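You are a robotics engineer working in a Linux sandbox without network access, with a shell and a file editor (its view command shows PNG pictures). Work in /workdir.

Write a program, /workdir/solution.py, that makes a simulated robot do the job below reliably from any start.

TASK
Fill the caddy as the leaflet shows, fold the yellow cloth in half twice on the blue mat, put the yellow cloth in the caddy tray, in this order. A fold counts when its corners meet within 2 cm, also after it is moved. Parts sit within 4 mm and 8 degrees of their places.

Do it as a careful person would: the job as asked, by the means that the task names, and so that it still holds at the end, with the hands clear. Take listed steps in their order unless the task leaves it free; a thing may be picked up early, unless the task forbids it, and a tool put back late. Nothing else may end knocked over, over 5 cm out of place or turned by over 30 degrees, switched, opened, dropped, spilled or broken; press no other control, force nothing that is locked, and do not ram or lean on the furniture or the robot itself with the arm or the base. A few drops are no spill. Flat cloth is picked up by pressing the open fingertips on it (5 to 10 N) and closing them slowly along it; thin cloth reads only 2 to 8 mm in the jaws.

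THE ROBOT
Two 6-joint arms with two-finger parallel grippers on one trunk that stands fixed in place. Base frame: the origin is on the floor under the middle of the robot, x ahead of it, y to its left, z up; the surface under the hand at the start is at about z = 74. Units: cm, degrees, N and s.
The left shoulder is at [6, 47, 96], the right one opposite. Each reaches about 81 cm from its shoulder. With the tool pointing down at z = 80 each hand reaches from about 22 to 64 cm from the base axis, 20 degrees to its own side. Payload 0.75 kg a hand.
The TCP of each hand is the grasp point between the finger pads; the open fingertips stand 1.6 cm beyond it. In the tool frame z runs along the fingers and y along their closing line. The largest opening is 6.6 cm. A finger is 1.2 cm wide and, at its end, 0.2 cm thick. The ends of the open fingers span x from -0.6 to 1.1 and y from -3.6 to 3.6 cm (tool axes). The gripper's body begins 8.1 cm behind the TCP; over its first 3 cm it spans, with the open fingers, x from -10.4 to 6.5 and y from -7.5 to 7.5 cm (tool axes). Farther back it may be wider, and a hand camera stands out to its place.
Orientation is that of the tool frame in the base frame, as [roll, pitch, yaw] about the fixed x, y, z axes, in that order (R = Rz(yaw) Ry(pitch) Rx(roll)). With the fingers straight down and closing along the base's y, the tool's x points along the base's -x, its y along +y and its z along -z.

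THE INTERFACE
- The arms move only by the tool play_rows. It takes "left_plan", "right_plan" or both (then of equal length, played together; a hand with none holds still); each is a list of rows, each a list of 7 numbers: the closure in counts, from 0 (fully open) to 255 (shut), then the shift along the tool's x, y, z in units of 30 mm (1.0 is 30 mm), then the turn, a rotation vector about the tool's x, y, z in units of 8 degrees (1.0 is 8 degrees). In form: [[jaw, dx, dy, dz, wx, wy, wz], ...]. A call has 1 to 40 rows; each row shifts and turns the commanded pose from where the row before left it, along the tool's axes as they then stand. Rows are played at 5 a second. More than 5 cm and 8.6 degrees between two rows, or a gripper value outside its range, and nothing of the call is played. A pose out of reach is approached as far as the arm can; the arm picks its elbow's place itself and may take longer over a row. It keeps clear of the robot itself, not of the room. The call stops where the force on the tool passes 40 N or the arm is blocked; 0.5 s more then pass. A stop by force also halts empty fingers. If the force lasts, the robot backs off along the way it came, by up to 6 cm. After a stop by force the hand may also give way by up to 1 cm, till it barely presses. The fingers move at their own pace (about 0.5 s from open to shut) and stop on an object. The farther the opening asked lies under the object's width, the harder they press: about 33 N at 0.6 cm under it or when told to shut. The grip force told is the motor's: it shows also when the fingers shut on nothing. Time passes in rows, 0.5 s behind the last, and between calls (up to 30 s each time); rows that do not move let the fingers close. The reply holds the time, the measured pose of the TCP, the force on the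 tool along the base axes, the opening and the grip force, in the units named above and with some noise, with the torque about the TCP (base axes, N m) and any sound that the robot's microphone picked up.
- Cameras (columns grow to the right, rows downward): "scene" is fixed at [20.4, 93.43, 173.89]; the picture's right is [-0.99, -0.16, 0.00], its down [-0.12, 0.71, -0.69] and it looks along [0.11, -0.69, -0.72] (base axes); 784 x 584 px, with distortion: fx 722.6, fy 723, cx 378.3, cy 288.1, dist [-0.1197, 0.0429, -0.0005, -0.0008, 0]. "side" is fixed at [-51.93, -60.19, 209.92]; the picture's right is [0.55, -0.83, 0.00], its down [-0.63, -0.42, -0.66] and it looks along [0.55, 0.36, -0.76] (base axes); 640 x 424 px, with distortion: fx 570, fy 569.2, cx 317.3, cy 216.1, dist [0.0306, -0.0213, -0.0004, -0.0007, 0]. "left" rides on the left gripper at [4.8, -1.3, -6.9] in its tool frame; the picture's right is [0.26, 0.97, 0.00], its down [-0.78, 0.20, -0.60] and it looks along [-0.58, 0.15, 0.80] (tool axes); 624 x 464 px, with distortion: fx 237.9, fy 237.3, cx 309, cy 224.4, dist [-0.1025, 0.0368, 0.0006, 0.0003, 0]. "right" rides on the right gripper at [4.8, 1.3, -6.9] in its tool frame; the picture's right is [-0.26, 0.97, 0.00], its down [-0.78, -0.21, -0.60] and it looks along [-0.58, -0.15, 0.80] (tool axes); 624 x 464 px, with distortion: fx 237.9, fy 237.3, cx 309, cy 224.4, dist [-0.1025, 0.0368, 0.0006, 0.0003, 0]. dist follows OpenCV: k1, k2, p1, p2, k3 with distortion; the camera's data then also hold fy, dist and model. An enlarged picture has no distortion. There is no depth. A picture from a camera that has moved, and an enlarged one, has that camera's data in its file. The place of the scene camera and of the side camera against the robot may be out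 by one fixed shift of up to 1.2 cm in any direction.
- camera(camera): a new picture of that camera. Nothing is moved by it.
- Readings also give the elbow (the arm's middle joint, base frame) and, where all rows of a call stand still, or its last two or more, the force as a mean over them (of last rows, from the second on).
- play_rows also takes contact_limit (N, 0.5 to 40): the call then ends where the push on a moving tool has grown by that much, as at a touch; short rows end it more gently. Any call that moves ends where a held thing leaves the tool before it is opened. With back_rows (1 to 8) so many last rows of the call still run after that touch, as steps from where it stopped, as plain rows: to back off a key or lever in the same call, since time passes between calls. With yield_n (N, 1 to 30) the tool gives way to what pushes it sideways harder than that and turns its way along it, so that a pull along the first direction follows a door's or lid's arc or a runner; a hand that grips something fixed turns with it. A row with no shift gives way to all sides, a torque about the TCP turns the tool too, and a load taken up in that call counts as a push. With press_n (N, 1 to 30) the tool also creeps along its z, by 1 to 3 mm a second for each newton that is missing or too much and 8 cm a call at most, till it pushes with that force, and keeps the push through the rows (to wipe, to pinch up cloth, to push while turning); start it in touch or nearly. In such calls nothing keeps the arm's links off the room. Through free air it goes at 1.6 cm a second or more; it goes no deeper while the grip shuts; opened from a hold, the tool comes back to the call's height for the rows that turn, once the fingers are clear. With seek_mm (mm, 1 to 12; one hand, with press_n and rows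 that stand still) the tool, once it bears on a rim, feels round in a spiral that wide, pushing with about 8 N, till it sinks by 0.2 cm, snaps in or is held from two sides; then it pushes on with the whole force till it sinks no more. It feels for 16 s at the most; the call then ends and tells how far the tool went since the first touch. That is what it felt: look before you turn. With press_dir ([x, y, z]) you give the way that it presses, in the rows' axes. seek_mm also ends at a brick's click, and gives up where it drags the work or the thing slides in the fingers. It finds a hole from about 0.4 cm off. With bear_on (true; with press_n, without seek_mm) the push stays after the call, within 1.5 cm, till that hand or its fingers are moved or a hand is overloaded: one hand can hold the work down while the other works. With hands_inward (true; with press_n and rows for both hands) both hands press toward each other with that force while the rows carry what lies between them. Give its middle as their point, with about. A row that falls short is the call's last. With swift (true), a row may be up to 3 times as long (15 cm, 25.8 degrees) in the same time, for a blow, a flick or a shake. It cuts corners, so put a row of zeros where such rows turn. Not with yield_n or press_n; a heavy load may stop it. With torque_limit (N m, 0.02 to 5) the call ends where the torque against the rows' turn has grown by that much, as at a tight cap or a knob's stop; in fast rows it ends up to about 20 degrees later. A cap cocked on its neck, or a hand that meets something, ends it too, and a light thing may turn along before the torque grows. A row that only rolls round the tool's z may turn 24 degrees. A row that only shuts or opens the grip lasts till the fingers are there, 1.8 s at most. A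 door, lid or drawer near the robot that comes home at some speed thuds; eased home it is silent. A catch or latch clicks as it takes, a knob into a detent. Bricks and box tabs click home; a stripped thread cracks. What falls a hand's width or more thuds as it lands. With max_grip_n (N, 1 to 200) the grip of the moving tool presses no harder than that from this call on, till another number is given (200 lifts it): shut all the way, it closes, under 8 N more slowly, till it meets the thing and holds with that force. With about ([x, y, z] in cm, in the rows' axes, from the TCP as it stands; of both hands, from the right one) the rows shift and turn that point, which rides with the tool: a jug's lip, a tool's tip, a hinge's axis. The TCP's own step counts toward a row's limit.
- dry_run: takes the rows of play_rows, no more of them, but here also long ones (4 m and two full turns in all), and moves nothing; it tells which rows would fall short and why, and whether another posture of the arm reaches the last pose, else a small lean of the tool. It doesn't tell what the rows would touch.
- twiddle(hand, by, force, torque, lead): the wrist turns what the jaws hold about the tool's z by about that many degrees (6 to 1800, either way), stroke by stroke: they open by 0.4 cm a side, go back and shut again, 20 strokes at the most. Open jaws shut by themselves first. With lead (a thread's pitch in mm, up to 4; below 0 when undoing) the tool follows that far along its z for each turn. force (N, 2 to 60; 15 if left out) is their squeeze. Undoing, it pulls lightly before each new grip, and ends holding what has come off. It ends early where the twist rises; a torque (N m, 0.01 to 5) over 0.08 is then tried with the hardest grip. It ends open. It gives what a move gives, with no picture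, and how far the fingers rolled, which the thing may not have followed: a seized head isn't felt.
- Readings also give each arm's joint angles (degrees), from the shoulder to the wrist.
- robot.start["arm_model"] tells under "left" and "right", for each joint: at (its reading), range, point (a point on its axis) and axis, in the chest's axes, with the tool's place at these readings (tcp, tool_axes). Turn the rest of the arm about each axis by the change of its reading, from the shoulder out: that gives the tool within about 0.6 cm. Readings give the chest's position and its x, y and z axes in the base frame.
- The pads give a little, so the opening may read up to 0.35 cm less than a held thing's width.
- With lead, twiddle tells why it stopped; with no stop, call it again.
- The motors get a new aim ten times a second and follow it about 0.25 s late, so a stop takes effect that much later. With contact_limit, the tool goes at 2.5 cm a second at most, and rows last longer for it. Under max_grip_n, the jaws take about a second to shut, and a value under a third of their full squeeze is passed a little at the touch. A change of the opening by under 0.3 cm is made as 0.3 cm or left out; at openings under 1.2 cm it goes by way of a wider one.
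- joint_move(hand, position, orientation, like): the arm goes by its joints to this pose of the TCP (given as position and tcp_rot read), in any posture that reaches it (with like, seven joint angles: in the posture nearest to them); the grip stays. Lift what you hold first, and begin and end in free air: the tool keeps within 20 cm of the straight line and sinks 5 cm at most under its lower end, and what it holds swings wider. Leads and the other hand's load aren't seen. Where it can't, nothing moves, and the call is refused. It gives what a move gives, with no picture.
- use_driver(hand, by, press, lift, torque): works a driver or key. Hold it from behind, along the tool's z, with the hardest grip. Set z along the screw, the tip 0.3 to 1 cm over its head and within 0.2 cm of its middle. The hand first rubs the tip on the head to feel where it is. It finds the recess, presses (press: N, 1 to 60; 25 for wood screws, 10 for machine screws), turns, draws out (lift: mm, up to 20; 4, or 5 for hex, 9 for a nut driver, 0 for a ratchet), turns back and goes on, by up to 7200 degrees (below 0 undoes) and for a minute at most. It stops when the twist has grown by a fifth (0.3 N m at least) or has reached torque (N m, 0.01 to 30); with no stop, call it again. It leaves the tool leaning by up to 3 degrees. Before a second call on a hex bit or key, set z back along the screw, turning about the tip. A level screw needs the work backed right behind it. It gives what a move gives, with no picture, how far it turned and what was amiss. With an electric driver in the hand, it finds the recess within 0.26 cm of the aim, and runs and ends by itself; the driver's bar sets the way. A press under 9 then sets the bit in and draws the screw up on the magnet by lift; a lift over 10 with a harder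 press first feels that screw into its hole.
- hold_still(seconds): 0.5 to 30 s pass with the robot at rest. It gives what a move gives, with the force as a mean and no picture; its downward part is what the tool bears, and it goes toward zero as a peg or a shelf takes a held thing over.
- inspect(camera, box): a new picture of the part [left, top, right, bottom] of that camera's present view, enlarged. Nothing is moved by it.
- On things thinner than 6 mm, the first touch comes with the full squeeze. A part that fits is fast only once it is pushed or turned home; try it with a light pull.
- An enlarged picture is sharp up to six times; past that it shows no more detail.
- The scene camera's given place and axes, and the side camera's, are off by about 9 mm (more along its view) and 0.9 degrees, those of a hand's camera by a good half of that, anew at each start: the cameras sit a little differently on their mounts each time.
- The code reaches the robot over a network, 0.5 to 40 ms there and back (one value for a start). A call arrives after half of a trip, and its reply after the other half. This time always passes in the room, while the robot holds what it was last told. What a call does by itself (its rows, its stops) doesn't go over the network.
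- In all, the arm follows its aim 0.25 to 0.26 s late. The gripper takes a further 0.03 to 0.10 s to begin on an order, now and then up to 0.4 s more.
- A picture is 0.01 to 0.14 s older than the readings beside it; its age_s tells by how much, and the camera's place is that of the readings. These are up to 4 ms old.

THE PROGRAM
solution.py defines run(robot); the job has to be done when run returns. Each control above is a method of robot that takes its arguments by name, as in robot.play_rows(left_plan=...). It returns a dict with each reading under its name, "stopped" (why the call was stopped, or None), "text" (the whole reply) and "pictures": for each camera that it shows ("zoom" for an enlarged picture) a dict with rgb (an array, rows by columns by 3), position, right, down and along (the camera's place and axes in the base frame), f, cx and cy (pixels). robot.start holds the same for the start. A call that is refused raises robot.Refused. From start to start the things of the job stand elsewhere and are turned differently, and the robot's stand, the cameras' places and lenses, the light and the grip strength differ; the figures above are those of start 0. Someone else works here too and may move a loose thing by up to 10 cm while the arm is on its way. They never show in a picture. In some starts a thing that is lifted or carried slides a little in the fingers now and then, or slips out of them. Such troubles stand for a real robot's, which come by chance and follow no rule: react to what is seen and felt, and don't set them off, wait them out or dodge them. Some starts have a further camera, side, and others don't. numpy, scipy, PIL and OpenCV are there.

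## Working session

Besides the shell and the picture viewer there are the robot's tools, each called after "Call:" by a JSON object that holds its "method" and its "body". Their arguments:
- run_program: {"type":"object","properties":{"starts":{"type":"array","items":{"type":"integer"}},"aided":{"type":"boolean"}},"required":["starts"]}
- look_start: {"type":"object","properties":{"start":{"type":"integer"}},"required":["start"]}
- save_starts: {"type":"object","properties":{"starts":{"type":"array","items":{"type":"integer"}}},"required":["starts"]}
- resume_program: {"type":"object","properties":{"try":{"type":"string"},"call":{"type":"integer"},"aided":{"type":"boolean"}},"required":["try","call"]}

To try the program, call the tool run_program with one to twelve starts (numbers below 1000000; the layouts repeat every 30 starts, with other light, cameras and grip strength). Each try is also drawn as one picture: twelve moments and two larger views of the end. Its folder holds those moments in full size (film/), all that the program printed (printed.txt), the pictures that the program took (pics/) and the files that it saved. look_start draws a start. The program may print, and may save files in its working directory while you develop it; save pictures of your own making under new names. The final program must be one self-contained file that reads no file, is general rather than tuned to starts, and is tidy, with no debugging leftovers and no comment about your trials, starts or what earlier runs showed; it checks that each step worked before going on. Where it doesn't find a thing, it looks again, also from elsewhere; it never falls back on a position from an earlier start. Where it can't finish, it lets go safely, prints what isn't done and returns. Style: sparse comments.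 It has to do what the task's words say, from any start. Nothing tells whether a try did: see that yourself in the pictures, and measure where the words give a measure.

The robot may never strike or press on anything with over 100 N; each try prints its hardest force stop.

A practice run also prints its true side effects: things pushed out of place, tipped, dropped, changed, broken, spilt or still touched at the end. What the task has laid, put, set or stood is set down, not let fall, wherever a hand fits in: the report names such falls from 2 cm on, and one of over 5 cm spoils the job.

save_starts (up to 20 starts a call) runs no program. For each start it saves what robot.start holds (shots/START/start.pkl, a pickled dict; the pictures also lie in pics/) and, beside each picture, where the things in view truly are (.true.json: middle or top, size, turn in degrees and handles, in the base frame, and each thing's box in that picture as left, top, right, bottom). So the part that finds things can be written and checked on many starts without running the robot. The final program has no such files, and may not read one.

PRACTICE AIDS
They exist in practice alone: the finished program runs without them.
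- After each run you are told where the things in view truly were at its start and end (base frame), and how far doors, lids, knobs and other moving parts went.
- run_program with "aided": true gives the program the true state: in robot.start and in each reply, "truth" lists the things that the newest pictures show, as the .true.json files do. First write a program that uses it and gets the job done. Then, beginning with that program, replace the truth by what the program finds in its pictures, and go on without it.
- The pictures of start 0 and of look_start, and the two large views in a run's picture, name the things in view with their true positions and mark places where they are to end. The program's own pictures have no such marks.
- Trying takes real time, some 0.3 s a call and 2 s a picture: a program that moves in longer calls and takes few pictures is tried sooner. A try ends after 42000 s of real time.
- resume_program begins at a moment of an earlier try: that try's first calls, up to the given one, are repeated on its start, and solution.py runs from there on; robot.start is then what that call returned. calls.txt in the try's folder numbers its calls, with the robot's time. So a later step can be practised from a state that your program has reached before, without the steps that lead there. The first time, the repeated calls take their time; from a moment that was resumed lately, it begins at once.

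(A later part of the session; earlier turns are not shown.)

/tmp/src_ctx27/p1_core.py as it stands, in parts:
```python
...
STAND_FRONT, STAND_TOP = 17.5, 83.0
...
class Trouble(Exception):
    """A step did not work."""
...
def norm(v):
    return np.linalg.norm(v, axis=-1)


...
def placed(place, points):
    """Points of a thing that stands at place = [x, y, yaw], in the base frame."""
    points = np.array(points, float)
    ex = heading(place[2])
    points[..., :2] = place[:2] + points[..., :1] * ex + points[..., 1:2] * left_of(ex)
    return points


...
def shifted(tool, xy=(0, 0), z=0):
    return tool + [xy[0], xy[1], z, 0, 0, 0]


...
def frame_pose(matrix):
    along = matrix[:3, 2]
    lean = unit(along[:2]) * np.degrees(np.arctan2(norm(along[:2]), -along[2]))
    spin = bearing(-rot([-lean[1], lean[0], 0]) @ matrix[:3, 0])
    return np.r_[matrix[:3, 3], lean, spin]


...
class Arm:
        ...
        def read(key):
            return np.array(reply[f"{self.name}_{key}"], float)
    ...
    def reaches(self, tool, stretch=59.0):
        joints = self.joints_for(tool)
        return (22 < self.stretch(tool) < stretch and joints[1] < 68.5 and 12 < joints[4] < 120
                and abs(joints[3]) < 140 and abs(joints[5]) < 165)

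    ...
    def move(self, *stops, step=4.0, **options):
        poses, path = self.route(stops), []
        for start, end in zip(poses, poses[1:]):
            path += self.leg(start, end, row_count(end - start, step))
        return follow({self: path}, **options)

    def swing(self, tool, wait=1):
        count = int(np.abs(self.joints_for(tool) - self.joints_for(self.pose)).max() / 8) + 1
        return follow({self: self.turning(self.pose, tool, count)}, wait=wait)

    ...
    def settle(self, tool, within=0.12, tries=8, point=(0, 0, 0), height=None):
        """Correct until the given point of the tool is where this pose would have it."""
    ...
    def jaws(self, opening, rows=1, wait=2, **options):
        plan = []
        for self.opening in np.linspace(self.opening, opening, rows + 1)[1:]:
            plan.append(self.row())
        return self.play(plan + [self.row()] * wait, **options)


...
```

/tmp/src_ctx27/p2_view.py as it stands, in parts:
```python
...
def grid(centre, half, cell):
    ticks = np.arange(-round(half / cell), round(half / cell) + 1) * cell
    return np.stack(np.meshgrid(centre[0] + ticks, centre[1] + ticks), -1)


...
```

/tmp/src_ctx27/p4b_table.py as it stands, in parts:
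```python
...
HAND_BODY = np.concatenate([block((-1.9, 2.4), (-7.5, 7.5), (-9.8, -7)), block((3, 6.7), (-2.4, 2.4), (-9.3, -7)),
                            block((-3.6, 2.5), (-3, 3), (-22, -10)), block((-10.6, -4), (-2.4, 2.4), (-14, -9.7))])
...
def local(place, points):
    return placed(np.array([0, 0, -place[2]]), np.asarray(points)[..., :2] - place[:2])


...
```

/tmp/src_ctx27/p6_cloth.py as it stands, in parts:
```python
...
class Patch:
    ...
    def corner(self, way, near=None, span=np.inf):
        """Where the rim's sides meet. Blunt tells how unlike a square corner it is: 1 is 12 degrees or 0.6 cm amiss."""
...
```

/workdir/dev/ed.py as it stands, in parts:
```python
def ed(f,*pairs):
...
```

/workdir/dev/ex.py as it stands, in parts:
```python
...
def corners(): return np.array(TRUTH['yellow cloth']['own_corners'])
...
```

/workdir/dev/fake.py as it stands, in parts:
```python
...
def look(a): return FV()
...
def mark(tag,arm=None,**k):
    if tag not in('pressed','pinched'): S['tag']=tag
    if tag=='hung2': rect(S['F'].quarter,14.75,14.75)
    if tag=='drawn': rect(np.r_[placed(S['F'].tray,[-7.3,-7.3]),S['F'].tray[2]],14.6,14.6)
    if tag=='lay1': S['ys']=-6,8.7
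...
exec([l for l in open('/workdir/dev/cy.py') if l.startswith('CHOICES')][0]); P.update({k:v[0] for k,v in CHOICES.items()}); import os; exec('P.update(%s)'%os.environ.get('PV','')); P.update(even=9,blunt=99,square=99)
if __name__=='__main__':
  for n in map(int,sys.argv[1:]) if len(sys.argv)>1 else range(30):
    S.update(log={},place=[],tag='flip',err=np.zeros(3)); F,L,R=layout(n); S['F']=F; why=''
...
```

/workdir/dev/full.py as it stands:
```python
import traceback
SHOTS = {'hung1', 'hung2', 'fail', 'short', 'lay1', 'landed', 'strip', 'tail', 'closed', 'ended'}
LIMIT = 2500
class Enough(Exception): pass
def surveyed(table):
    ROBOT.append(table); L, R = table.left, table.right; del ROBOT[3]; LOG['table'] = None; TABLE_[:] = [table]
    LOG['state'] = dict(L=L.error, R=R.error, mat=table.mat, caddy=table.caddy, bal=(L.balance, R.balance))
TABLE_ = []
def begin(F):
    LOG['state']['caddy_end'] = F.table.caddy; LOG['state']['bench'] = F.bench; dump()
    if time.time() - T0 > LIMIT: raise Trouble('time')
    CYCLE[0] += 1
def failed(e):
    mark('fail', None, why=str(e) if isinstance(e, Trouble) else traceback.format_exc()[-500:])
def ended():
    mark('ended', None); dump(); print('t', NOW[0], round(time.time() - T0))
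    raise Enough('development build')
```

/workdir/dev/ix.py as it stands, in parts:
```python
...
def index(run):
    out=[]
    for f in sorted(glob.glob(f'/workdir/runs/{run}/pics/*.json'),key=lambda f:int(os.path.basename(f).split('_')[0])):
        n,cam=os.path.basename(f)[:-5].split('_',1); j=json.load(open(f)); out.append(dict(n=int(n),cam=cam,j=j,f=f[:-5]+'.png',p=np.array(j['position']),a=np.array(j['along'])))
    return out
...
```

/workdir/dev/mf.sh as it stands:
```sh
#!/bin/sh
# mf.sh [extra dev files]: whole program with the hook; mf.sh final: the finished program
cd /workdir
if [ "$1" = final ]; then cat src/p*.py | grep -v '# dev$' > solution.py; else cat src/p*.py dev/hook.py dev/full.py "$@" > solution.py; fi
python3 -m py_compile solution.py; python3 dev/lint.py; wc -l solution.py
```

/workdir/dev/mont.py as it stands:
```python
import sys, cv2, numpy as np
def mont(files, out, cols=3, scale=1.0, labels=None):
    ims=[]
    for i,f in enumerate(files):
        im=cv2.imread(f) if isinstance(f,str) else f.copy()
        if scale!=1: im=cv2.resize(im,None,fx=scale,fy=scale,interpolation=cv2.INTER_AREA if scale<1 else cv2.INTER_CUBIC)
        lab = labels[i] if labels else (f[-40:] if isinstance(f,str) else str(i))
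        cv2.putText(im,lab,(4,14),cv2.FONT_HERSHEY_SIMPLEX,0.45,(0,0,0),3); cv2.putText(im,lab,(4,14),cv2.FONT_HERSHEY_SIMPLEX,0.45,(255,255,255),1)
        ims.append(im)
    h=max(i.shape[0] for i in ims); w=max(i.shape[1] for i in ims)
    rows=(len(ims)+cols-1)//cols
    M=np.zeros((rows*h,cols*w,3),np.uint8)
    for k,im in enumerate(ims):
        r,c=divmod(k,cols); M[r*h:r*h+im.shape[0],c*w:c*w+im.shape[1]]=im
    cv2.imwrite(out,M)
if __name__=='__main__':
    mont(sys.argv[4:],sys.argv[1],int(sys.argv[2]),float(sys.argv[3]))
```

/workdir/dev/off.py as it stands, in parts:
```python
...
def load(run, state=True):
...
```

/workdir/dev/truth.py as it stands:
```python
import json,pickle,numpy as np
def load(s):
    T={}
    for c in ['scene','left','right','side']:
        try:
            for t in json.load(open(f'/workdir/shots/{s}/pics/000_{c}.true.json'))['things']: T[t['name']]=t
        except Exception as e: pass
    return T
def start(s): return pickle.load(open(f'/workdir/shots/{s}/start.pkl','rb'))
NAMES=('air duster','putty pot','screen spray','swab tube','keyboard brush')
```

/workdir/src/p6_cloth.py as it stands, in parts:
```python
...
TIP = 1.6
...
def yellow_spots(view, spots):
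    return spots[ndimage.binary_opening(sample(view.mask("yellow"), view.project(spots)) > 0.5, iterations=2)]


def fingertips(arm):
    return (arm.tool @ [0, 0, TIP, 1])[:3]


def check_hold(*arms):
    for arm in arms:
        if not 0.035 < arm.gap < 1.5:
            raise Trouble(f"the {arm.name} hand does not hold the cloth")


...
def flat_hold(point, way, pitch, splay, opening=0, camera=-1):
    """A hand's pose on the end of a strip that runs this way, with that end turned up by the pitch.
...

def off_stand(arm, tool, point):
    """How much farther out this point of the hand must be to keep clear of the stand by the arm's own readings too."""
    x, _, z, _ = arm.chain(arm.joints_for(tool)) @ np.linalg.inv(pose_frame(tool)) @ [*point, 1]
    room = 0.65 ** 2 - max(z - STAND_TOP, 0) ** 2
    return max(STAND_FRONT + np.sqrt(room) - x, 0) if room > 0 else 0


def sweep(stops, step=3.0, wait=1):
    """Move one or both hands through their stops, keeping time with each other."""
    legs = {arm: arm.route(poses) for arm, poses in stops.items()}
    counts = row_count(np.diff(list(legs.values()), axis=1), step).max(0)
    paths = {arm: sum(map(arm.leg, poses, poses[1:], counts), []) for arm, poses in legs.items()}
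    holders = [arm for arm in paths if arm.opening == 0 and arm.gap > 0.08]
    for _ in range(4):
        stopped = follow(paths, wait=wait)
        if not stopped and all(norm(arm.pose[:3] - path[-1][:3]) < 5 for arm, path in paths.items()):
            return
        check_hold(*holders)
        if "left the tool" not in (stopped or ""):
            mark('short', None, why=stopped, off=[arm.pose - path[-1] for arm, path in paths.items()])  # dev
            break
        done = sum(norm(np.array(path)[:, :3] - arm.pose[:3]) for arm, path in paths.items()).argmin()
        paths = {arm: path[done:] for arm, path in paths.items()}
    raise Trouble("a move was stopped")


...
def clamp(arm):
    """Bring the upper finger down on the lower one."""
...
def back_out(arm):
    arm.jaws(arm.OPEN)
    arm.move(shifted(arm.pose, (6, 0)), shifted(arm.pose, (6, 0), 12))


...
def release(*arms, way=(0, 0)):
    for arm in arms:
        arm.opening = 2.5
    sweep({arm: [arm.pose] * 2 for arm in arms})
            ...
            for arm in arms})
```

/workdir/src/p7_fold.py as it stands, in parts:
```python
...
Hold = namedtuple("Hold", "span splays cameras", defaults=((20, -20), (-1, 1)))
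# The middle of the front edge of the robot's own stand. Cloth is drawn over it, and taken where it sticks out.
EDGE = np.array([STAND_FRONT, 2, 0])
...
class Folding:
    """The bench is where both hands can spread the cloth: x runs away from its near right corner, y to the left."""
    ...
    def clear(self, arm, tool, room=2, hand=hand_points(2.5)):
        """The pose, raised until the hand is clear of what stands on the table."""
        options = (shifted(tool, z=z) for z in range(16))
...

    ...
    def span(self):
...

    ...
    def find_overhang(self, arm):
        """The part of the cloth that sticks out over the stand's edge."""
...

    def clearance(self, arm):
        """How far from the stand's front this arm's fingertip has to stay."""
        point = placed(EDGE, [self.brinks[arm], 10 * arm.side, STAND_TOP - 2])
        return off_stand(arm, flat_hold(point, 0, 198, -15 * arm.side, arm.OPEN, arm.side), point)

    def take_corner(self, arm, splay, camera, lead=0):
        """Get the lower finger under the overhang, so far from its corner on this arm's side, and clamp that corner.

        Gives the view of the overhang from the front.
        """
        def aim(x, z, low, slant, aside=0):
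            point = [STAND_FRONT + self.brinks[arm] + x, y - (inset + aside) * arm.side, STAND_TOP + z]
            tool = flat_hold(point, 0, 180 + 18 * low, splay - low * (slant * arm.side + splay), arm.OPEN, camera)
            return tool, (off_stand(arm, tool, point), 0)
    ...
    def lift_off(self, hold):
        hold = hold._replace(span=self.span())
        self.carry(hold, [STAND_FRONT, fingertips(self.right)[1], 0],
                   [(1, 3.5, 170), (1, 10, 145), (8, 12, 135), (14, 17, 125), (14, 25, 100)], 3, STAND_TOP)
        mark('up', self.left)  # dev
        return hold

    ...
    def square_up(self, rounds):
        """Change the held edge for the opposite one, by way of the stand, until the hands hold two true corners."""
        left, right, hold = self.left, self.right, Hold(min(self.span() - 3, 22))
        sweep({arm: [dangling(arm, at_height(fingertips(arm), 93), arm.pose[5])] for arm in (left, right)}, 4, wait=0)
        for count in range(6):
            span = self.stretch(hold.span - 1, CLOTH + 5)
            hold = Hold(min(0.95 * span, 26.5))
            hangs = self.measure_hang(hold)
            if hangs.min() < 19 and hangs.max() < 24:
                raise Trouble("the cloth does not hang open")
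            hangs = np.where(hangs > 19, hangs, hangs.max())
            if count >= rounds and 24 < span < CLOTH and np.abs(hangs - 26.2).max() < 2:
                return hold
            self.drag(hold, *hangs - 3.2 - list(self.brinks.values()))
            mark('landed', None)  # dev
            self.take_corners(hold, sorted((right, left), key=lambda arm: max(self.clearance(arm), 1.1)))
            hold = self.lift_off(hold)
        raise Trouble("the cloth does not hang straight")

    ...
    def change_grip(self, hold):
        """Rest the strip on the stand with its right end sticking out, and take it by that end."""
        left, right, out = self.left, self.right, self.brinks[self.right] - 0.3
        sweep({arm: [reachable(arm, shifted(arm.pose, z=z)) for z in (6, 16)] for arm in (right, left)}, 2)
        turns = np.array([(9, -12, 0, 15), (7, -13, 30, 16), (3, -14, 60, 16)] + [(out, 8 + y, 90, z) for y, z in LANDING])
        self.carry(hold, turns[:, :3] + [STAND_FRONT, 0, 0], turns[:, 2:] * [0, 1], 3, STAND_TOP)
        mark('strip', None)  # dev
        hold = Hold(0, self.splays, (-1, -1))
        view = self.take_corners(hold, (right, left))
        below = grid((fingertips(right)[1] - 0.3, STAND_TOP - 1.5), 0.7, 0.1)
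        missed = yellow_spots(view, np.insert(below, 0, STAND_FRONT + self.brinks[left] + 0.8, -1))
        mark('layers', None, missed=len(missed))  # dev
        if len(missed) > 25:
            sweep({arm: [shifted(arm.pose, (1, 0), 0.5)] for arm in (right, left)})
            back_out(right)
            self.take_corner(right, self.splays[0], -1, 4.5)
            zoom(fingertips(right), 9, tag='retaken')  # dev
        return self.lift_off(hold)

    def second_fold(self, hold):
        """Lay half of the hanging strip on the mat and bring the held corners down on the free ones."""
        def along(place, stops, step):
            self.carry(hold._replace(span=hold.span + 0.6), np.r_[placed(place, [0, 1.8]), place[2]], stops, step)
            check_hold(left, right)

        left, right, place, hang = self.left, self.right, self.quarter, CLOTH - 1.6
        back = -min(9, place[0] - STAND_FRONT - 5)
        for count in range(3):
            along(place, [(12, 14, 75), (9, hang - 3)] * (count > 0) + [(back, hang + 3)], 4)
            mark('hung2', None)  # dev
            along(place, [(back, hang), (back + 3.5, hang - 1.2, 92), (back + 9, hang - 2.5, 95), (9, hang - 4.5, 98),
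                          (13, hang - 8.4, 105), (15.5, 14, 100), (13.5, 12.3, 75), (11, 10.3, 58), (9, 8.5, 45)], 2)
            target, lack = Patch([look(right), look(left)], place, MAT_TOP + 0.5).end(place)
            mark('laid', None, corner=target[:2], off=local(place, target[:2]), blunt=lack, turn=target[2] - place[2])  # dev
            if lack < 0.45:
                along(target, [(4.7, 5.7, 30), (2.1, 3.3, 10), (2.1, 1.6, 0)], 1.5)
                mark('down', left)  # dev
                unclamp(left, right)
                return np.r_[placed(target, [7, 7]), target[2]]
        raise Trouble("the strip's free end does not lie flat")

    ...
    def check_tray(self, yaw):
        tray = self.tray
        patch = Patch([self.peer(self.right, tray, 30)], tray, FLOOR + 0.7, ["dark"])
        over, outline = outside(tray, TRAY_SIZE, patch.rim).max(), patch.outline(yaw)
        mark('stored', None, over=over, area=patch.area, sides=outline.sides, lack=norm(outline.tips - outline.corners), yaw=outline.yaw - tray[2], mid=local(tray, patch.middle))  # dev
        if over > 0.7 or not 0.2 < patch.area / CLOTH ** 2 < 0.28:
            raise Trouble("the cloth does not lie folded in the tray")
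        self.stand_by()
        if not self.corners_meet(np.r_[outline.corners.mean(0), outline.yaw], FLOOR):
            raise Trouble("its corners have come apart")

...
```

View /workdir/view/a.png

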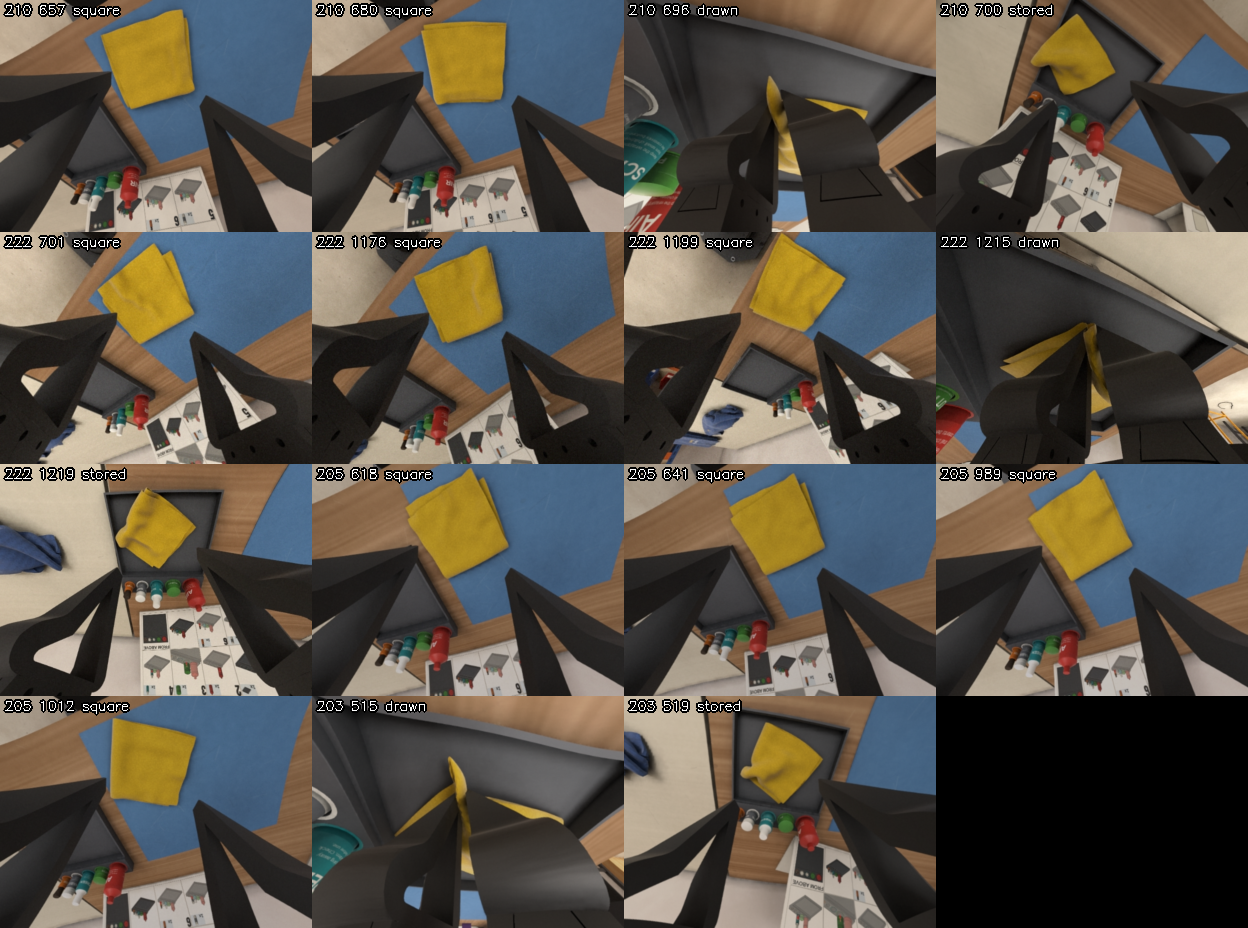

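```bash
cd /workdir; cat > dev/g3.py <<'EOF'
exec(open('/workdir/dev/off.py').read())
np.set_printoptions(precision=1)
for f in sorted(glob.glob(f'/workdir/runs/{sys.argv[1]}_*/log.pkl')):
    M=pickle.load(open(f,'rb'))['marks']
    for k,m in enumerate(M):
        if m['tag']=='laid': o=np.argsort(m['c'][:,2]); t=(m['right']['tool']@[0,0,TIP,1])[:3]; dep=norm(m['c'][o[2:]]-t); first_=True
        if m['tag']=='square' and first_:
            first_=False; p=np.r_[m['c'][o[:2],:2].mean(0),m['yaw']]; q=local(p,m['c'][o][:,:2])
            print('\n'+f[23:26],'dep',dep,'bot',q[0],'top',q[2],q[3],'spread %.1f'%norm(m['c'][:,None]-m['c']).max(),end=' ')
        if m['tag']=='drawn': d=m
        if m['tag']=='stored': print('moved',(m['c']-d['c']).mean(0),'spread %.1f'%norm(m['c'][:,None]-m['c']).max(),'lean',frame_pose(d['right']['tool'])[2:5],'top',m['top'],end='')
EOF
python3 dev/g3.py 148; echo; sed -n '/def shift_caddy/,$p' src/p4b_table.py; grep -n "def " src/p4b_table.py
```

```text
200 dep [3. 3.] bot [ 0.3 -0.2] top [-0.9 -0.6] [-0.8 -0.7] spread 1.5 moved [ 0.2 -0.1  0.1] spread 1.0 lean [76.9 -0.7  1.7] top 76.7
203 dep [2.8 3.2] bot [ 0.3 -0.1] top [-0.6 -0.5] [-1. -1.] spread 1.6 moved [0.  0.1 0. ] spread 1.6 lean [77.1 -0.6  1.1] top 78.1
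205 dep [3.  3.9] bot [-0.5  0.6] top [-0.3 -1.1] [-2.1 -0.5] spread 2.6 
205 dep [3.5 3.7] bot [ 0.3 -0.2] top [-1.1 -0.2] [-1.3 -0.7] spread 1.7 moved [0.  0.1 0.1] spread 1.4 lean [77.2 -0.9  1. ] top 77.7
210 dep [3.2 3.9] bot [0.5 0. ] top [-0.9 -0.2] [-1.  -0.7] spread 1.7 moved [ 1.6 -4.2  0.1] spread 1.0 lean [77.  -1.1  0.4] top 78.9
212 dep [3.6 4.4] bot [ 0.2 -0.2] top [-0.8 -1. ] [-1.3 -1.6] spread 2.1 moved [0.1 0.  0.1] spread 1.9 lean [77.1 -0.8  0.6] top 77.9
217 dep [3.9 4.2] bot [ 0.4 -0.2] top [-1.2 -1. ] [-1.1 -1.2] spread 1.9 moved [0.  0.1 0. ] spread 1.7 lean [77.1 -1.1  0.9] top 77.6
222 dep [1.4 3.2] bot [-0.6  0.1] top [ 0.6 -0.3] [-1.1 -1. ] spread 2.1 
222 dep [2.2 3.2] bot [ 0.3 -0.9] top [-0.4 -0.3] [-1.2 -0.9] spread 2.1 moved [ 0.8 -0.2  0.1] spread 1.7 lean [76.2 -1.9  0.4] top 78.2
    def shift_caddy(self, way, turn=0):
        """The right hand takes the caddy by a wall and slides it this way."""
        arm, caddy = self.right, self.caddy
        options = [rolled(placed(caddy, [u, v, TABLE + 0.9]), caddy[2] + yaw, tilt) for tilt in (0, 20, -20)
                   for u, v, yaw in ((8, -13.1, 180), (11.7, -9, 90), (5, -13.1, 180), (11.7, -5, 90), (2, -13.1, 180))]
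        tool = max(options, key=lambda t: arm.reaches(t) * min(
            1, *(self.room(arm, shifted(t, share * way, 2 * share), hand_points(2.8)) for share in (0, 1))))
        park(self.left)
        arm.opening = 2.8
        travel(arm, shifted(tool, z=3))
        arm.settle(tool, 0.3, 3, height=0.25)
        arm.jaws(0, rows=3)
        mark('wall', arm, gap=arm.gap, way=way, tool=tool)  # dev
        axes, middle = rot([0, 0, turn]), at_height(caddy, 0)
        arm.move(shifted(frame_pose(frame(middle - axes @ middle, axes) @ arm.tool), way), step=0.4, wait=1)
        arm.jaws(2.0)
        arm.move(shifted(arm.pose, z=6), step=2)
        self.overview(arm, caddy[:2] + way)

    def caddy_is_home(self):
        return norm(self.caddy_home[:2] - self.caddy[:2]) < 3.6 and abs(self.caddy_home[2] - self.caddy[2]) < 12

    def return_caddy(self):
        """Slide the caddy back to where it stood. Gives whether it had to be moved."""
        moves = 0
        while moves < 4 and not self.caddy_is_home():
            way, moves = self.caddy_home - self.caddy, moves + 1
            self.shift_caddy(way[:2] - 1.5 * unit(way[:2]), way[2])
        return moves > 0

    def ground(self, near, span):
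        """Spots on the table, in the tray and on top of the wells."""
        spots = grid(np.maximum(near[:2], [STAND_FRONT, -np.inf]), span, 0.4).reshape(-1, 2)
        level = np.where(local(self.caddy, spots)[:, 1] < WELL_ROW - 3, FLOOR, RIM)
        return at_height(spots, np.where(outside(self.caddy, CADDY_SIZE, spots) < 0, level, TABLE))[spots[:, 0] > STAND_FRONT]

    def room(self, arm, tool, hand, item=None):
        """Least distance from these points of the hand, and from the forearm, to all but the item."""
        matrix = pose_frame(tool)
        wrist = backed(tool, arm.HAND)[:3]
        forearm = wrist + np.outer(range(0, 25, 3), unit(arm.shoulder - wrist)) - [0, 0, 4]
        points = np.concatenate([hand @ matrix[:3, :3].T + matrix[:3, 3], forearm])
        xy, z = points[:, :2], points[:, 2]
        back, off = local(self.caddy, xy)[:, 1], outside(self.caddy, CADDY_SIZE, xy)
        top = np.where(norm(points - tool[:3]) > 6, z - TABLE, np.inf)
        stand = np.maximum(xy[:, 0] - STAND_FRONT - 1, z - STAND_TOP - 2)
        leaflet = np.maximum(19 + 0.5 * (z - TABLE) - back, z - 101)
        walls = np.maximum(np.abs(off + 0.25) - 0.25, z - WALL_TOP)
        wells = np.max([off, WELL_ROW - 3 - back, z - RIM], 0) + 0.7
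        items = []
        for other, (foot, axis) in self.places.items():
            aside, along = norm(np.cross(points - foot, axis)), (points - foot) @ axis
            items += [np.max([aside - width / 2, along - height, -along], 0) for width, height
                      in ((other.width, other.shoulder), (other.cap_width, other.height)) if other is not item]
        return np.min([top, stand, leaflet, walls, wells, *items])
5:def block(*spans):
14:def hand_points(opening):
20:def backed(tool, distance):
24:def rolled(point, yaw, tilt):
29:def local(place, points):
33:def outside(place, size, points):
41:    def __init__(self, survey):
50:    def well(self, item):
53:    def move_caddy(self, caddy):
58:    def overview(self, arm, point, distance=30):
75:    def shift_caddy(self, way, turn=0):
94:    def caddy_is_home(self):
97:    def return_caddy(self):
105:    def ground(self, near, span):
111:    def room(self, arm, tool, hand, item=None):
```

```bash
cd /workdir; ls runs | cut -c1-3 | uniq | tail -12 | tr '\n' ' '; ls runs/140_*/ -d | head -1 | xargs ls; for r in 138 140; do python3 dev/g3.py $r | cut -c1-125; echo; d=$(ls -d runs/${r}_* | head -1); grep -h "along(target\|self.carry(hold._replace\|target = np.r_" $d/*.py 2>/dev/null; done; cat dev/e1.py | head -20
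```

```text
136 137 138 139 140 141 142 143 144 145 146 148 calls.txt
film
film.png
log.pkl
log.txt
pics
printed.txt
solution.py

131 dep [3.9 2.9] bot [ 0.4 -0.2] top [ 1.1 -1.2] [ 1.  -0.9] spread 2.1 moved [0.1 0.  0. ] spread 2.2 lean [77.6 -0.3  0.9]
132 dep [3.5 3.5] bot [ 0.1 -0.1] top [ 0.3 -0.4] [ 1.  -0.5] spread 1.3 moved [-0.  0.  0.] spread 2.0 lean [77.1  1.4  1.9]
135 dep [1.2 1.3] bot [0.6 0.1] top [0.6 0.4] [0.5 0.8] spread 1.5 moved [0.  0.1 0.1] spread 1.9 lean [77.  -1.1  1. ] top 7
139 dep [2.  1.3] bot [ 0.5 -0.1] top [ 1.2 -0.9] [1.1 0.1] spread 1.9 moved [ 0.  0. -0.] spread 1.7 lean [77.2 -0.9  0.7] t
141 dep [1.5 1.7] bot [-0.5  0. ] top [2.4 0.5] [ 1.6 -0.2] spread 2.9 moved [-0.   0.1  0. ] spread 3.3 lean [77.2 -1.2 -0.1
149 dep [1.2 1.8] bot [ 2.2 -0.4] top [ 0.2 -0.8] [-2.   0.2] spread 4.8 moved [-0.1  0.1  0. ] spread 5.2 lean [77.  -1.2  0
150 dep [3.6 4.1] bot [ 0.  -0.1] top [ 0.7 -1.5] [-0.  -1.6] spread 2.0 moved [-0.1  0.   0.1] spread 2.6 lean [77.  -0.8  1
150 dep [3.7 3.5] bot [ 0.5 -0.2] top [ 0.3 -0.2] [ 0.6 -0.2] spread 1.2 moved [0.  0.1 0.1] spread 1.2 lean [76.9 -0.6  1.1]
158 dep [2.5 3.8] bot [0.5 0.2] top [1.3 0.8] [-0.3 -0.1] spread 2.2 moved [0.1 0.3 0. ] spread 2.3 lean [76.9 -0.7 -0.8] top
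173 dep [2.8 3.5] bot [ 0.1 -0.1] top [0.5 0.3] [-0.3 -0.1] spread 0.9 moved [-0.1 -0.   0. ] spread 1.9 lean [76.9 -1.2  1.3

            self.carry(hold._replace(span=hold.span + P['taut']), np.r_[placed(place, [0, P['aside']]), place[2]], stops, step)
        target = np.r_[corner.point, place[2] + 0.7 * np.clip(turn, -20, 20)]
        along(target, [(5, 5.7, 30), (P['short'], 3.3, 10), (P['short'], P['low'], 0)], 1.5)

181 dep [3.4 4.1] bot [ 0.2 -0.1] top [-0.1 -0.4] [-1.2 -0.6] spread 1.4 moved [0.  0.2 0. ] spread 2.5 lean [77.2  4.8  3.2]
181 dep [1.  4.3] bot [0.2 1.3] top [1.1 2. ] [-1.4 -1.4] spread 4.5 
182 dep [2.9 3.6] bot [0.4 0.1] top [0.5 1.2] [-0.2  0.4] spread 1.6 
182 dep [3.5 3.2] bot [ 0.3 -0. ] top [ 0.9 -0.9] [-0.3  0.4] spread 1.9 
183 dep [3.1 3.2] bot [ 0.5 -0.2] top [-0.8  0.1] [-0.9  0.2] spread 1.6 moved [0.  0.2 0. ] spread 0.9 lean [77.3 -0.7  1. ]
185 dep [2.9 2.6] bot [-0.5  0.4] top [ 1.4 -1.7] [ 1.1 -1. ] spread 2.9 
185 dep [2.4 2.3] bot [ 0.4 -0.1] top [-0.3 -0.7] [-0.3 -0.5] spread 0.9 moved [0.  0.1 0.1] spread 1.4 lean [76.9  1.6  1.8]
187 dep [4.  3.7] bot [ 0.7 -0.1] top [-1.3 -0.5] [-1.  -0.3] spread 2.0 moved [-0.1  0.  -0. ] spread 1.1 lean [77.3 -1.1  1
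189 dep [2.9 2.6] bot [-0.6  0.3] top [ 0.7 -0.6] [ 0.7 -0.1] spread 2.0 
189 dep [1.7 2.5] bot [ 0.  -1.6] top [ 1.4 -0.3] [ 1.5 -1.8] spread 3.8 
190 dep [2.5 2.7] bot [-0.1  0.6] top [ 1.3 -0.7] [ 0.2 -0.2] spread 2.3 
192 dep [16.2  3.2] bot [2.1 4.4] top [ 5.7 12.8] [ 0.7 -2.6] spread 19.0 
192 dep [2.8 3.7] bot [ 0.8 -0.5] top [1.5 0.1] [-0.2  1.9] spread 2.8 
193 dep [2.9 3.3] bot [ 0.2 -0.1] top [-1.1  0.5] [-1.2  0. ] spread 1.6 moved [0.  0.  0.1] spread 1.1 lean [77.1 -1.   0.1]
194 dep [1.9 2.8] bot [0.7 1.1] top [ 0.4 -0.2] [-0.9 -0.7] spread 2.7 
199 dep [2.1 1.9] bot [ 0.3 -0. ] top [ 0.1 -0. ] [0.4 0.3] spread 0.9 moved [-0.   0.1  0.1] spread 1.2 lean [77.1  1.5  1.9

            self.carry(hold._replace(span=hold.span + 0.6), np.r_[placed(place, [0, 2.1]), place[2]], stops, step)
        target = np.r_[corner.point, place[2] + 0.7 * np.clip(turn, -20, 20)]
        along(target, [(5, 5.7, 30), (2.45, 3.3, 10), (2.45, 1.6, 0)], 1.5)
exec(open('/workdir/dev/off.py').read())
np.set_printoptions(precision=1)
rows=[]
for f in sorted(glob.glob('/workdir/runs/1[34]*/log.pkl')):
    r=int(f.split('/')[-2][:3])
    if r<135 or r==141: continue
    D=pickle.load(open(f,'rb')); M=D.get('marks',[]); name=f.split('/')[-2]
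    s={'right':[], 'left':[]}
    for k,m in enumerate(M):
        if m['tag']=='end':
            n=M[k+1] if k+1<len(M) else {'tag':''}
            s[n.get('hand') or ('right' if m['y']<2 else 'left')].append((m.get('shift',-1),m['out'],m['droop'],n['gap'] if n['tag']=='shut' else -1,m.get('slant',0)))
        if m['tag']=='down':
            laid=[x for x in M[:k] if x['tag']=='laid'][-1]; sq=[x for x in M[k:] if x['tag']=='square'][:1]
            if not sq: continue
            yaw=sq[0]['yaw']; pl=np.r_[laid['corner'],yaw]; free=np.argsort(laid['c'][:,2])[:2]; held=np.argsort(laid['c'][:,2])[2:]
            tip=(m['right']['tool']@[0,0,TIP,1])[:3]; L=lambda p: local(pl,p[...,:2])
            e=([dict(out=0,droop=0)]+[x for x in M[:k] if x['tag']=='end' and x['y']<2])[-1]
            print(name,m['cycle'],'free@laid',L(laid['c'][free]).mean(0),'@sq',L(sq[0]['c'][free]).mean(0),'tip',L(tip),'held-tip@down',(L(m['c'][held]).mean(0)-L(tip)),'top@sq',L(sq[0]['c'][held]).mean(0),'sh %.1f out %.1f dr %.1f'%(e.get('shift',-1),e['out'],e['droop']))
    for h in s:
```

```bash
cd /workdir; cat > dev/g4.py <<'EOF'
exec(open('/workdir/dev/off.py').read())
np.set_printoptions(precision=1); A=[];B=[]
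for f in sorted(glob.glob(f'/workdir/runs/14[08]_*/log.pkl')):
    M=pickle.load(open(f,'rb'))['marks']; b=dict(zip(('right','left'),[m['x'] for m in M if m['tag']=='brink'] or [0,0])); dep={}
    for k,m in enumerate(M):
        if m['tag']=='end': e=m
        if m['tag']=='shut':
            h=m['hand']; t=(m[h]['tool']@[0,0,TIP,1])[0]-STAND_FRONT-b[h]; dep[h]=np.hypot(e['out']-b[h],e['droop'])-t
        if m['tag']=='tail' and len(dep)==2 and '148' in f: B+=[(dep['right'],m['hangs'][0]),(dep['left'],m['hangs'][1])]
        if m['tag'] in('tail','fail'): dep={}
        if m['tag']=='laid': o=np.argsort(m['c'][:,2]); first_=True
        if m['tag']=='down': dn=m
        if m['tag']=='square' and first_:
            first_=False; p=np.r_[m['c'][o[:2],:2].mean(0),m['yaw']]; q=local(p,m['c'][o][:,:2]); x=q[2:,0].mean()-(2.45 if '140' in f[:18] else 2.1)
            tip=local(p,(dn['right']['tool']@[0,0,TIP,1])[:2])
            if norm(q[2]-q[3])<2: print(f[14:17],f[23:26],'est %.1f %.1f'%(dep['right'],dep['left']),'x-short %.1f'%x,'tip',tip,'true depth',tip-q[2:].mean(0)); A.append((dep['right'],x,tip[0]-q[2:,0].mean()))
A=np.array(A); print(np.corrcoef(A.T)[0],np.polyfit(A[:,0],A[:,1],1),A.std(0),A.mean(0))
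print(' '.join('%.1f:%.1f'%b for b in sorted(B) if b[1]>23))
EOF
python3 dev/g4.py
```

```text
140 181 est 2.5 2.4 x-short -3.1 tip [2.8 2.2] true depth [3.4 2.7]
140 182 est 2.5 0.6 x-short -2.3 tip [4.1 2. ] true depth [3.9 1.2]
140 182 est 3.3 0.5 x-short -2.2 tip [3.9 2. ] true depth [3.7 2.3]
140 183 est 2.7 2.7 x-short -3.3 tip [2.1 2.1] true depth [2.9 1.9]
140 185 est 1.6 1.3 x-short -1.2 tip [2.2 2. ] true depth [1.  3.4]
140 185 est 1.6 1.0 x-short -2.7 tip [2.2 1.2] true depth [2.5 1.7]
140 187 est 3.0 2.3 x-short -3.6 tip [3.2 2.1] true depth [4.3 2.4]
140 189 est 0.4 2.3 x-short -1.7 tip [2.2 4.6] true depth [1.4 4.9]
140 189 est 0.1 2.6 x-short -1.0 tip [3.5 4. ] true depth [2.1 5. ]
140 190 est 3.0 3.0 x-short -1.7 tip [3.  2.1] true depth [2.3 2.6]
140 193 est 2.0 3.1 x-short -3.6 tip [2.2 2.2] true depth [3.4 2. ]
140 194 est 2.0 2.4 x-short -2.7 tip [2.8 1.7] true depth [3.  2.1]
140 199 est 3.1 1.4 x-short -2.2 tip [2.2 1.7] true depth [2.  1.6]
148 200 est 2.1 2.5 x-short -2.9 tip [1.8 1.7] true depth [2.6 2.3]
148 203 est 2.5 3.0 x-short -2.9 tip [2.4 1.2] true depth [3.2 1.9]
148 205 est 3.4 3.6 x-short -3.3 tip [2.6 1. ] true depth [3.8 1.8]
148 205 est 2.9 3.5 x-short -3.3 tip [2.4 1.8] true depth [3.6 2.3]
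148 210 est 2.7 2.8 x-short -3.1 tip [2.2 2.2] true depth [3.1 2.7]
148 212 est 2.4 3.5 x-short -3.2 tip [3.2 1.8] true depth [4.3 3. ]
148 217 est 3.3 3.5 x-short -3.3 tip [2.9 1.7] true depth [4.  2.8]
148 222 est 3.7 3.8 x-short -2.4 tip [2.5 1. ] true depth [2.8 1.6]
148 222 est 2.1 3.1 x-short -2.9 tip [3.1 0.6] true depth [3.9 1.2]
[ 1.  -0.5  0.5] [-0.4 -1.7] [0.9 0.7 0.9] [ 2.4 -2.7  3.1]
1.4:28.0 1.6:27.4 1.7:27.8 1.9:27.6 1.9:27.2 2.0:29.0 2.1:27.4 2.1:27.8 2.1:28.2 2.1:27.6 2.1:25.8 2.2:28.8 2.2:27.4 2.2:27.4 2.2:26.8 2.3:27.8 2.3:27.4 2.4:27.4 2.4:27.8 2.4:27.6 2.4:27.6 2.5:27.0 2.5:28.0 2.5:26.2 2.5:27.2 2.5:26.2 2.5:24.6 2.6:27.4 2.6:27.0 2.6:26.0 2.6:27.2 2.6:26.0 2.6:27.2 2.6:28.0 2.7:25.4 2.7:27.4 2.7:25.4 2.7:25.6 2.8:26.6 2.8:23.8 2.8:28.0 2.9:26.0 2.9:27.2 2.9:25.8 2.9:25.6 3.0:25.6 3.0:26.0 3.0:26.0 3.0:28.2 3.1:27.6 3.1:26.6 3.1:25.8 3.1:26.4 3.2:27.0 3.4:27.0 3.4:25.8 3.4:28.4 3.4:25.4 3.5:25.4 3.6:27.0 3.7:28.4 3.7:28.4 3.8:25.6 3.9:26.0 3.9:27.2 3.9:29.0 4.0:27.0
```

```bash
cd /workdir; cat > /tmp/edit3.py <<'EOF'
exec(open('/workdir/dev/ed.py').read())
old=open('/tmp/src_ctx27/p6_cloth.py').read()
ed('src/p6_cloth.py',('def off_stand(arm, tool, point):','def sweep('),old[old.index('def off_stand('):old.index('def sweep(')])
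ed('src/p7_fold.py',
'arm.OPEN, arm.side), point)\n','arm.OPEN, arm.side), point)[0]\n',
('    def take_corner(self, arm, splay, camera, lead=0):','        hold = hold._replace(span=self.span())'),
'''    def take_corner(self, arm, splay, camera, guides=(None,) * 3):
        """Get the lower finger under the overhang's corner on this arm's side and clamp it.

        In a try with a guide, the finger goes under where that hand holds the edge up, and follows it to the corner.
        """
        def aim(x, z, low, slant, aside=0):
            point = [STAND_FRONT + brink + x, y - (inset + aside) * arm.side, STAND_TOP + z]
            tool = flat_hold(point, 0, 180 + 18 * low, splay - low * (slant * arm.side + splay), arm.OPEN, camera)
            return tool, off_stand(arm, tool, point)

        def stop(x, z, low, aside=0):
            return self.clear(arm, sum(aim(x, z, low, slant, aside)), 0.4, HAND_BODY)

        brink = self.brinks[arm]
        for inset, gap, guide in zip((2.4, 1.7, 3.2), (0.6, 0.3, 0.4), guides):
            spots = self.find_overhang(arm)
            y = np.percentile(spots[:, 1], 50 + 49.7 * arm.side)
            out = min(spots[np.abs(spots[:, 1] - y) < 4, 0].max() - STAND_FRONT, 3.5)
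            lead = max(abs(fingertips(guide)[1] - y) - inset - 5.5, 0) if guide and camera == arm.side else 0
            slants = [slant for slant in (range(-20, 31, 5) if camera == arm.side and not lead else [30])
                      if arm.reaches(aim(5, -4, 1, slant, lead)[0], 60)]
            if not slants:
                raise Trouble(f"the {arm.name} hand does not reach the overhang")
            slant = min(slants, key=lambda s: aim(gap, -3, 1, s)[1][0] + abs(s - 15) / 120)
            arm.swing(stop(7, 8, 0.5), wait=0)
            with suppress(Trouble):
                sweep({arm: [stop(7, -2, 1)]})
                view, front = look(arm), grid((y - 3 * arm.side, STAND_TOP - 4), 4.5, 0.15)
                droop = STAND_TOP - yellow_spots(view, np.insert(front, 0, STAND_FRONT + out, -1))[:, 2].min(initial=STAND_TOP)
                length = np.hypot(out - brink, droop)
                under, tip = -np.clip(droop + 1.2, 4, 6.3), max(length - 3, 0.5)
                mark('end', None, y=y, out=out, droop=droop, slant=slant, shift=aim(gap, -3, 1, slant)[1][0], lead=lead, tip=tip)  # dev
                sweep({arm: [stop(5, under, 1, lead), stop(gap, under, 1, lead)]}, 2, wait=0)
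                onward = [stop(tip, 0.5, 1, lead), stop(tip, 0.5, 1)] if lead else [stop(1.6, 0.6, 0.8), stop(1.6, 0.8, 0)]
                sweep({arm: [stop(gap + 0.4, -2, 1, lead), stop(1.6, -0.3, 1, lead), *onward, stop(tip, 1, 0)]}, 0.8)
                arm.settle(stop(tip - 0.2, 1, 0), 0.25, 2, height=0.4)
                arm.move(stop(tip, 0.55, 0))
                clamp(arm)
                mark('shut', None, gap=10 * arm.gap, hand=arm.name)  # dev
                check_hold(arm)
                return Bite(STAND_FRONT + brink + length - fingertips(arm)[0], view)
            back_out(arm)
        raise Trouble(f"the {arm.name} hand does not get hold of a corner")

    def take_corners(self, hold, arms):
        """One hand after the other changes over to the overhang's corners."""
        grips, bites = dict(zip((self.right, self.left), zip(hold.splays, hold.cameras))), {}
        for arm, guide in zip(arms, (None, arms[0])):
            check_hold(*arms)
            release(arm)
            bites[arm] = self.take_corner(arm, *grips[arm], (None, guide, guide))
        return bites

    def lift_off(self, hold, bites):
        """Take a deeper bite where one is shallow, and lift the cloth off the stand."""
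        lacks = {arm: min(2.7 - bite.depth, 1.5) for arm, bite in bites.items() if bite.depth < 1.8}
        if lacks:
            sweep({arm: [shifted(arm.pose, (max(lacks.values()), 0))] for arm in bites}, 0.5)
        for arm, lack in lacks.items():
            arm.jaws(1.5)
            arm.move(shifted(arm.pose, (-lack, 0)), step=0.5, wait=1)
            arm.jaws(0, rows=3)
            mark('deeper', None, hand=arm.name, lack=lack, gap=10 * arm.gap)  # dev
            check_hold(arm)
''',
'''            self.take_corners(hold, sorted((right, left), key=lambda arm: max(self.clearance(arm), 1.1)))
            hold = self.lift_off(hold)
''','''            arms = sorted((right, left), key=lambda arm: max(self.clearance(arm), 1.1))
            hold = self.lift_off(hold, self.take_corners(hold, arms))
''',
'        view = self.take_corners(hold, (right, left))\n','        bites = self.take_corners(hold, (right, left))\n',
'yellow_spots(view, np.insert(below','yellow_spots(bites[left].view, np.insert(below',
'            self.take_corner(right, self.splays[0], -1, 4.5)\n','            bites[right] = self.take_corner(right, self.splays[0], -1, [left] * 3)\n',
'        return self.lift_off(hold)\n','        return self.lift_off(hold, bites)\n',
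'# The middle of the front edge','# How much cloth a hand took, and its view of the overhang just before.\nBite = namedtuple("Bite", "depth view")\n# The middle of the front edge',
'placed(place, [0, 1.8])','placed(place, [0, 2.3])',
'[(4.7, 5.7, 30), (2.1, 3.3, 10), (2.1, 1.6, 0)]','[(5, 5.7, 30), (2.5, 3.3, 10), (2.5, 1.6, 0)]',
'if over > 0.7 or','if over > 1.2 or')
EOF
python3 /tmp/edit3.py; dev/mf.sh; cat > /tmp/fk.py <<'EOF'
s=open('/workdir/dev/fake.py').read().replace("if __name__=='__main__':\n  for n","tc=Folding.take_corner\nFolding.take_corner=lambda s,a,sp,c,g=(None,)*3: tc(s,a,sp,c,g[1:])\nimport itertools; cnt=itertools.count()\nFolding.clearance=lambda s,a: 2+a.side*(-1)**(next(cnt)//2)*.1\nif __name__=='__main__':\n  for n")
exec(s)
EOF
timeout 200 python3 /tmp/fk.py 9 16 2>&1 | tail
```

```text
undefined set()
unused ['run', 'shot']
2376 solution.py
9 28,8,-9/-2 28,8,-12/-2 end:hands-0.7 !shut the right hand does not reach the overhang
16 32,3,-9/-2 33,6,-21/-2 end:hands-0.7 !shut the right hand does not reach the overhang
```

```bash
cd /workdir; cat > /tmp/edit4.py <<'EOF'
exec(open('/workdir/dev/ed.py').read())
ed('src/p7_fold.py',
('            lead = max(abs(fingertips(guide)','            if not slants:'),
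'''            lead = max(0.85 * (abs(fingertips(guide)[1] - y) - inset) - 4, 0) if guide and camera == arm.side else 0
            slants = (30, 35, 40, 50) if lead else range(-20, 31, 5) if camera == arm.side else [30]
            slants = [slant for slant in slants if arm.reaches(aim(5, -4, 1, slant, lead)[0], 60)]
''')
EOF
python3 /tmp/edit4.py; sed -i 's/^LIMIT = .*/LIMIT = 2400/' dev/full.py; dev/mf.sh; timeout 200 python3 /tmp/fk.py 9 16 2>&1 | tail
```

```text
undefined set()
unused ['run', 'shot']
2376 solution.py
9 28,8,-9/-2 28,8,-12/-2 >35,14,241(-25,-14) end:hands-0.6 square:Rhigh-1.9 
16 32,3,-9/-2 33,6,-21/-2 >40,10,242(-25,-14) end:hands-0.6 
```

```bash
cd /workdir; sed -i "s/^exec(s)/s=s.replace('def worst(k,v):','def worst(k,v):\\\\n    if k==\"hands\" and v<0.5: print(round(v,1),fingertips(S[\"F\"].left).round(1),fingertips(S[\"F\"].right).round(1),S[\"F\"].left.pose[3:].round(),S[\"F\"].right.pose[3:].round())')\nexec(s)/" /tmp/fk.py; timeout 200 python3 /tmp/fk.py 16 16 2>&1 | head -12; sed -n 5,19p src/p4b_table.py
```

```text
-0.2 [22.1 -2.9 82.2] [16.5 -9.7 86.5] [-69. -35. -54.] [-58.  21.  70.]
-0.4 [18.5 -2.9 85.3] [16.5 -9.7 86.5] [-69. -35. -54.] [-58.  21.  70.]
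-0.5 [18.2 -2.9 86.3] [16.5 -9.7 86.5] [-69. -35. -54.] [-58.  21.  70.]
-0.6 [17.6 -2.1 86.7] [16.5 -9.7 86.5] [-69. -35. -54.] [-58.  21.  70.]
-0.5 [17.6 -0.5 86.7] [16.5 -9.7 86.5] [-69. -35. -54.] [-58.  21.  70.]
-0.2 [17.6  1.  86.7] [16.5 -9.7 86.5] [-69. -35. -54.] [-58.  21.  70.]
0.1 [16.5 13.7 86.5] [22.2  7.  82.2] [-58. -21. -70.] [-66.  40.  48.]
0.1 [16.5 13.7 86.5] [18.6  7.  85.3] [-58. -21. -70.] [-66.  40.  48.]
-0.3 [16.5 13.7 86.5] [18.2  7.  86.3] [-58. -21. -70.] [-66.  40.  48.]
-0.3 [16.5 13.7 86.5] [17.7  6.2 86.7] [-58. -21. -70.] [-66.  40.  48.]
0.1 [16.5 13.7 86.5] [17.7  4.7 86.7] [-58. -21. -70.] [-66.  40.  48.]
16 32,3,-9/-2 33,6,-21/-2 >40,10,242(-25,-14) end:hands-0.6 
def block(*spans):
    ticks = [np.linspace(low, high, int((high - low) / 1.7) + 2) for low, high in spans]
    return np.stack(np.meshgrid(*ticks), -1).reshape(-1, 3)


HAND_BODY = np.concatenate([block((-1.9, 2.4), (-7.5, 7.5), (-9.8, -7)), block((3, 6.7), (-2.4, 2.4), (-9.3, -7)),
                            block((-3.6, 2.5), (-3, 3), (-22, -10)), block((-10.6, -4), (-2.4, 2.4), (-14, -9.7))])


def hand_points(opening):
    fingers = [(x * min(0.6 + 0.42 * d, 2.8), side * (opening / 2 + y * np.clip(0.55 * d - 0.2, 0.2, 2.5)), 1.6 - d)
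               for d in np.arange(0, 8.5, 0.9) for x in (-1, 0, 1) for y in (0, 1) for side in (-1, 1)]
    return np.concatenate([fingers, HAND_BODY])
```

```bash
cd /workdir; sed -i 's/slants = (30, 35, 40, 50) if lead/slants = (38, 44, 50) if lead/' src/p7_fold.py; dev/mf.sh; timeout 200 python3 /tmp/fk.py 16 9 2>&1 | head
```

```text
undefined set()
unused ['run', 'shot']
2376 solution.py
0.2 [22.2 -3.1 82.1] [16.5 -9.7 86.5] [-64. -43. -45.] [-58.  21.  70.]
-0.1 [18.3 -3.1 86.2] [16.5 -9.7 86.5] [-64. -43. -45.] [-58.  21.  70.]
-0.5 [17.7 -2.3 86.6] [16.5 -9.7 86.5] [-64. -43. -45.] [-58.  21.  70.]
0.4 [17.7 -0.7 86.6] [16.5 -9.7 86.5] [-64. -43. -45.] [-58.  21.  70.]
0.2 [16.5 13.7 86.5] [22.2  7.1 82.1] [-58. -21. -70.] [-64.  43.  45.]
-0.1 [16.5 13.7 86.5] [18.3  7.1 86.2] [-58. -21. -70.] [-64.  43.  45.]
-0.5 [16.5 13.7 86.5] [17.7  6.3 86.6] [-58. -21. -70.] [-64.  43.  45.]
0.4 [16.5 13.7 86.5] [17.7  4.7 86.6] [-58. -21. -70.] [-64.  43.  45.]
16 32,3,-9/-2 33,6,-21/-2 >40,10,242(-25,-14) end:hands-0.5 
0.2 [22.2 -3.1 82.1] [16.5 -9.7 86.5] [-64. -43. -45.] [-58.  21.  70.]
```

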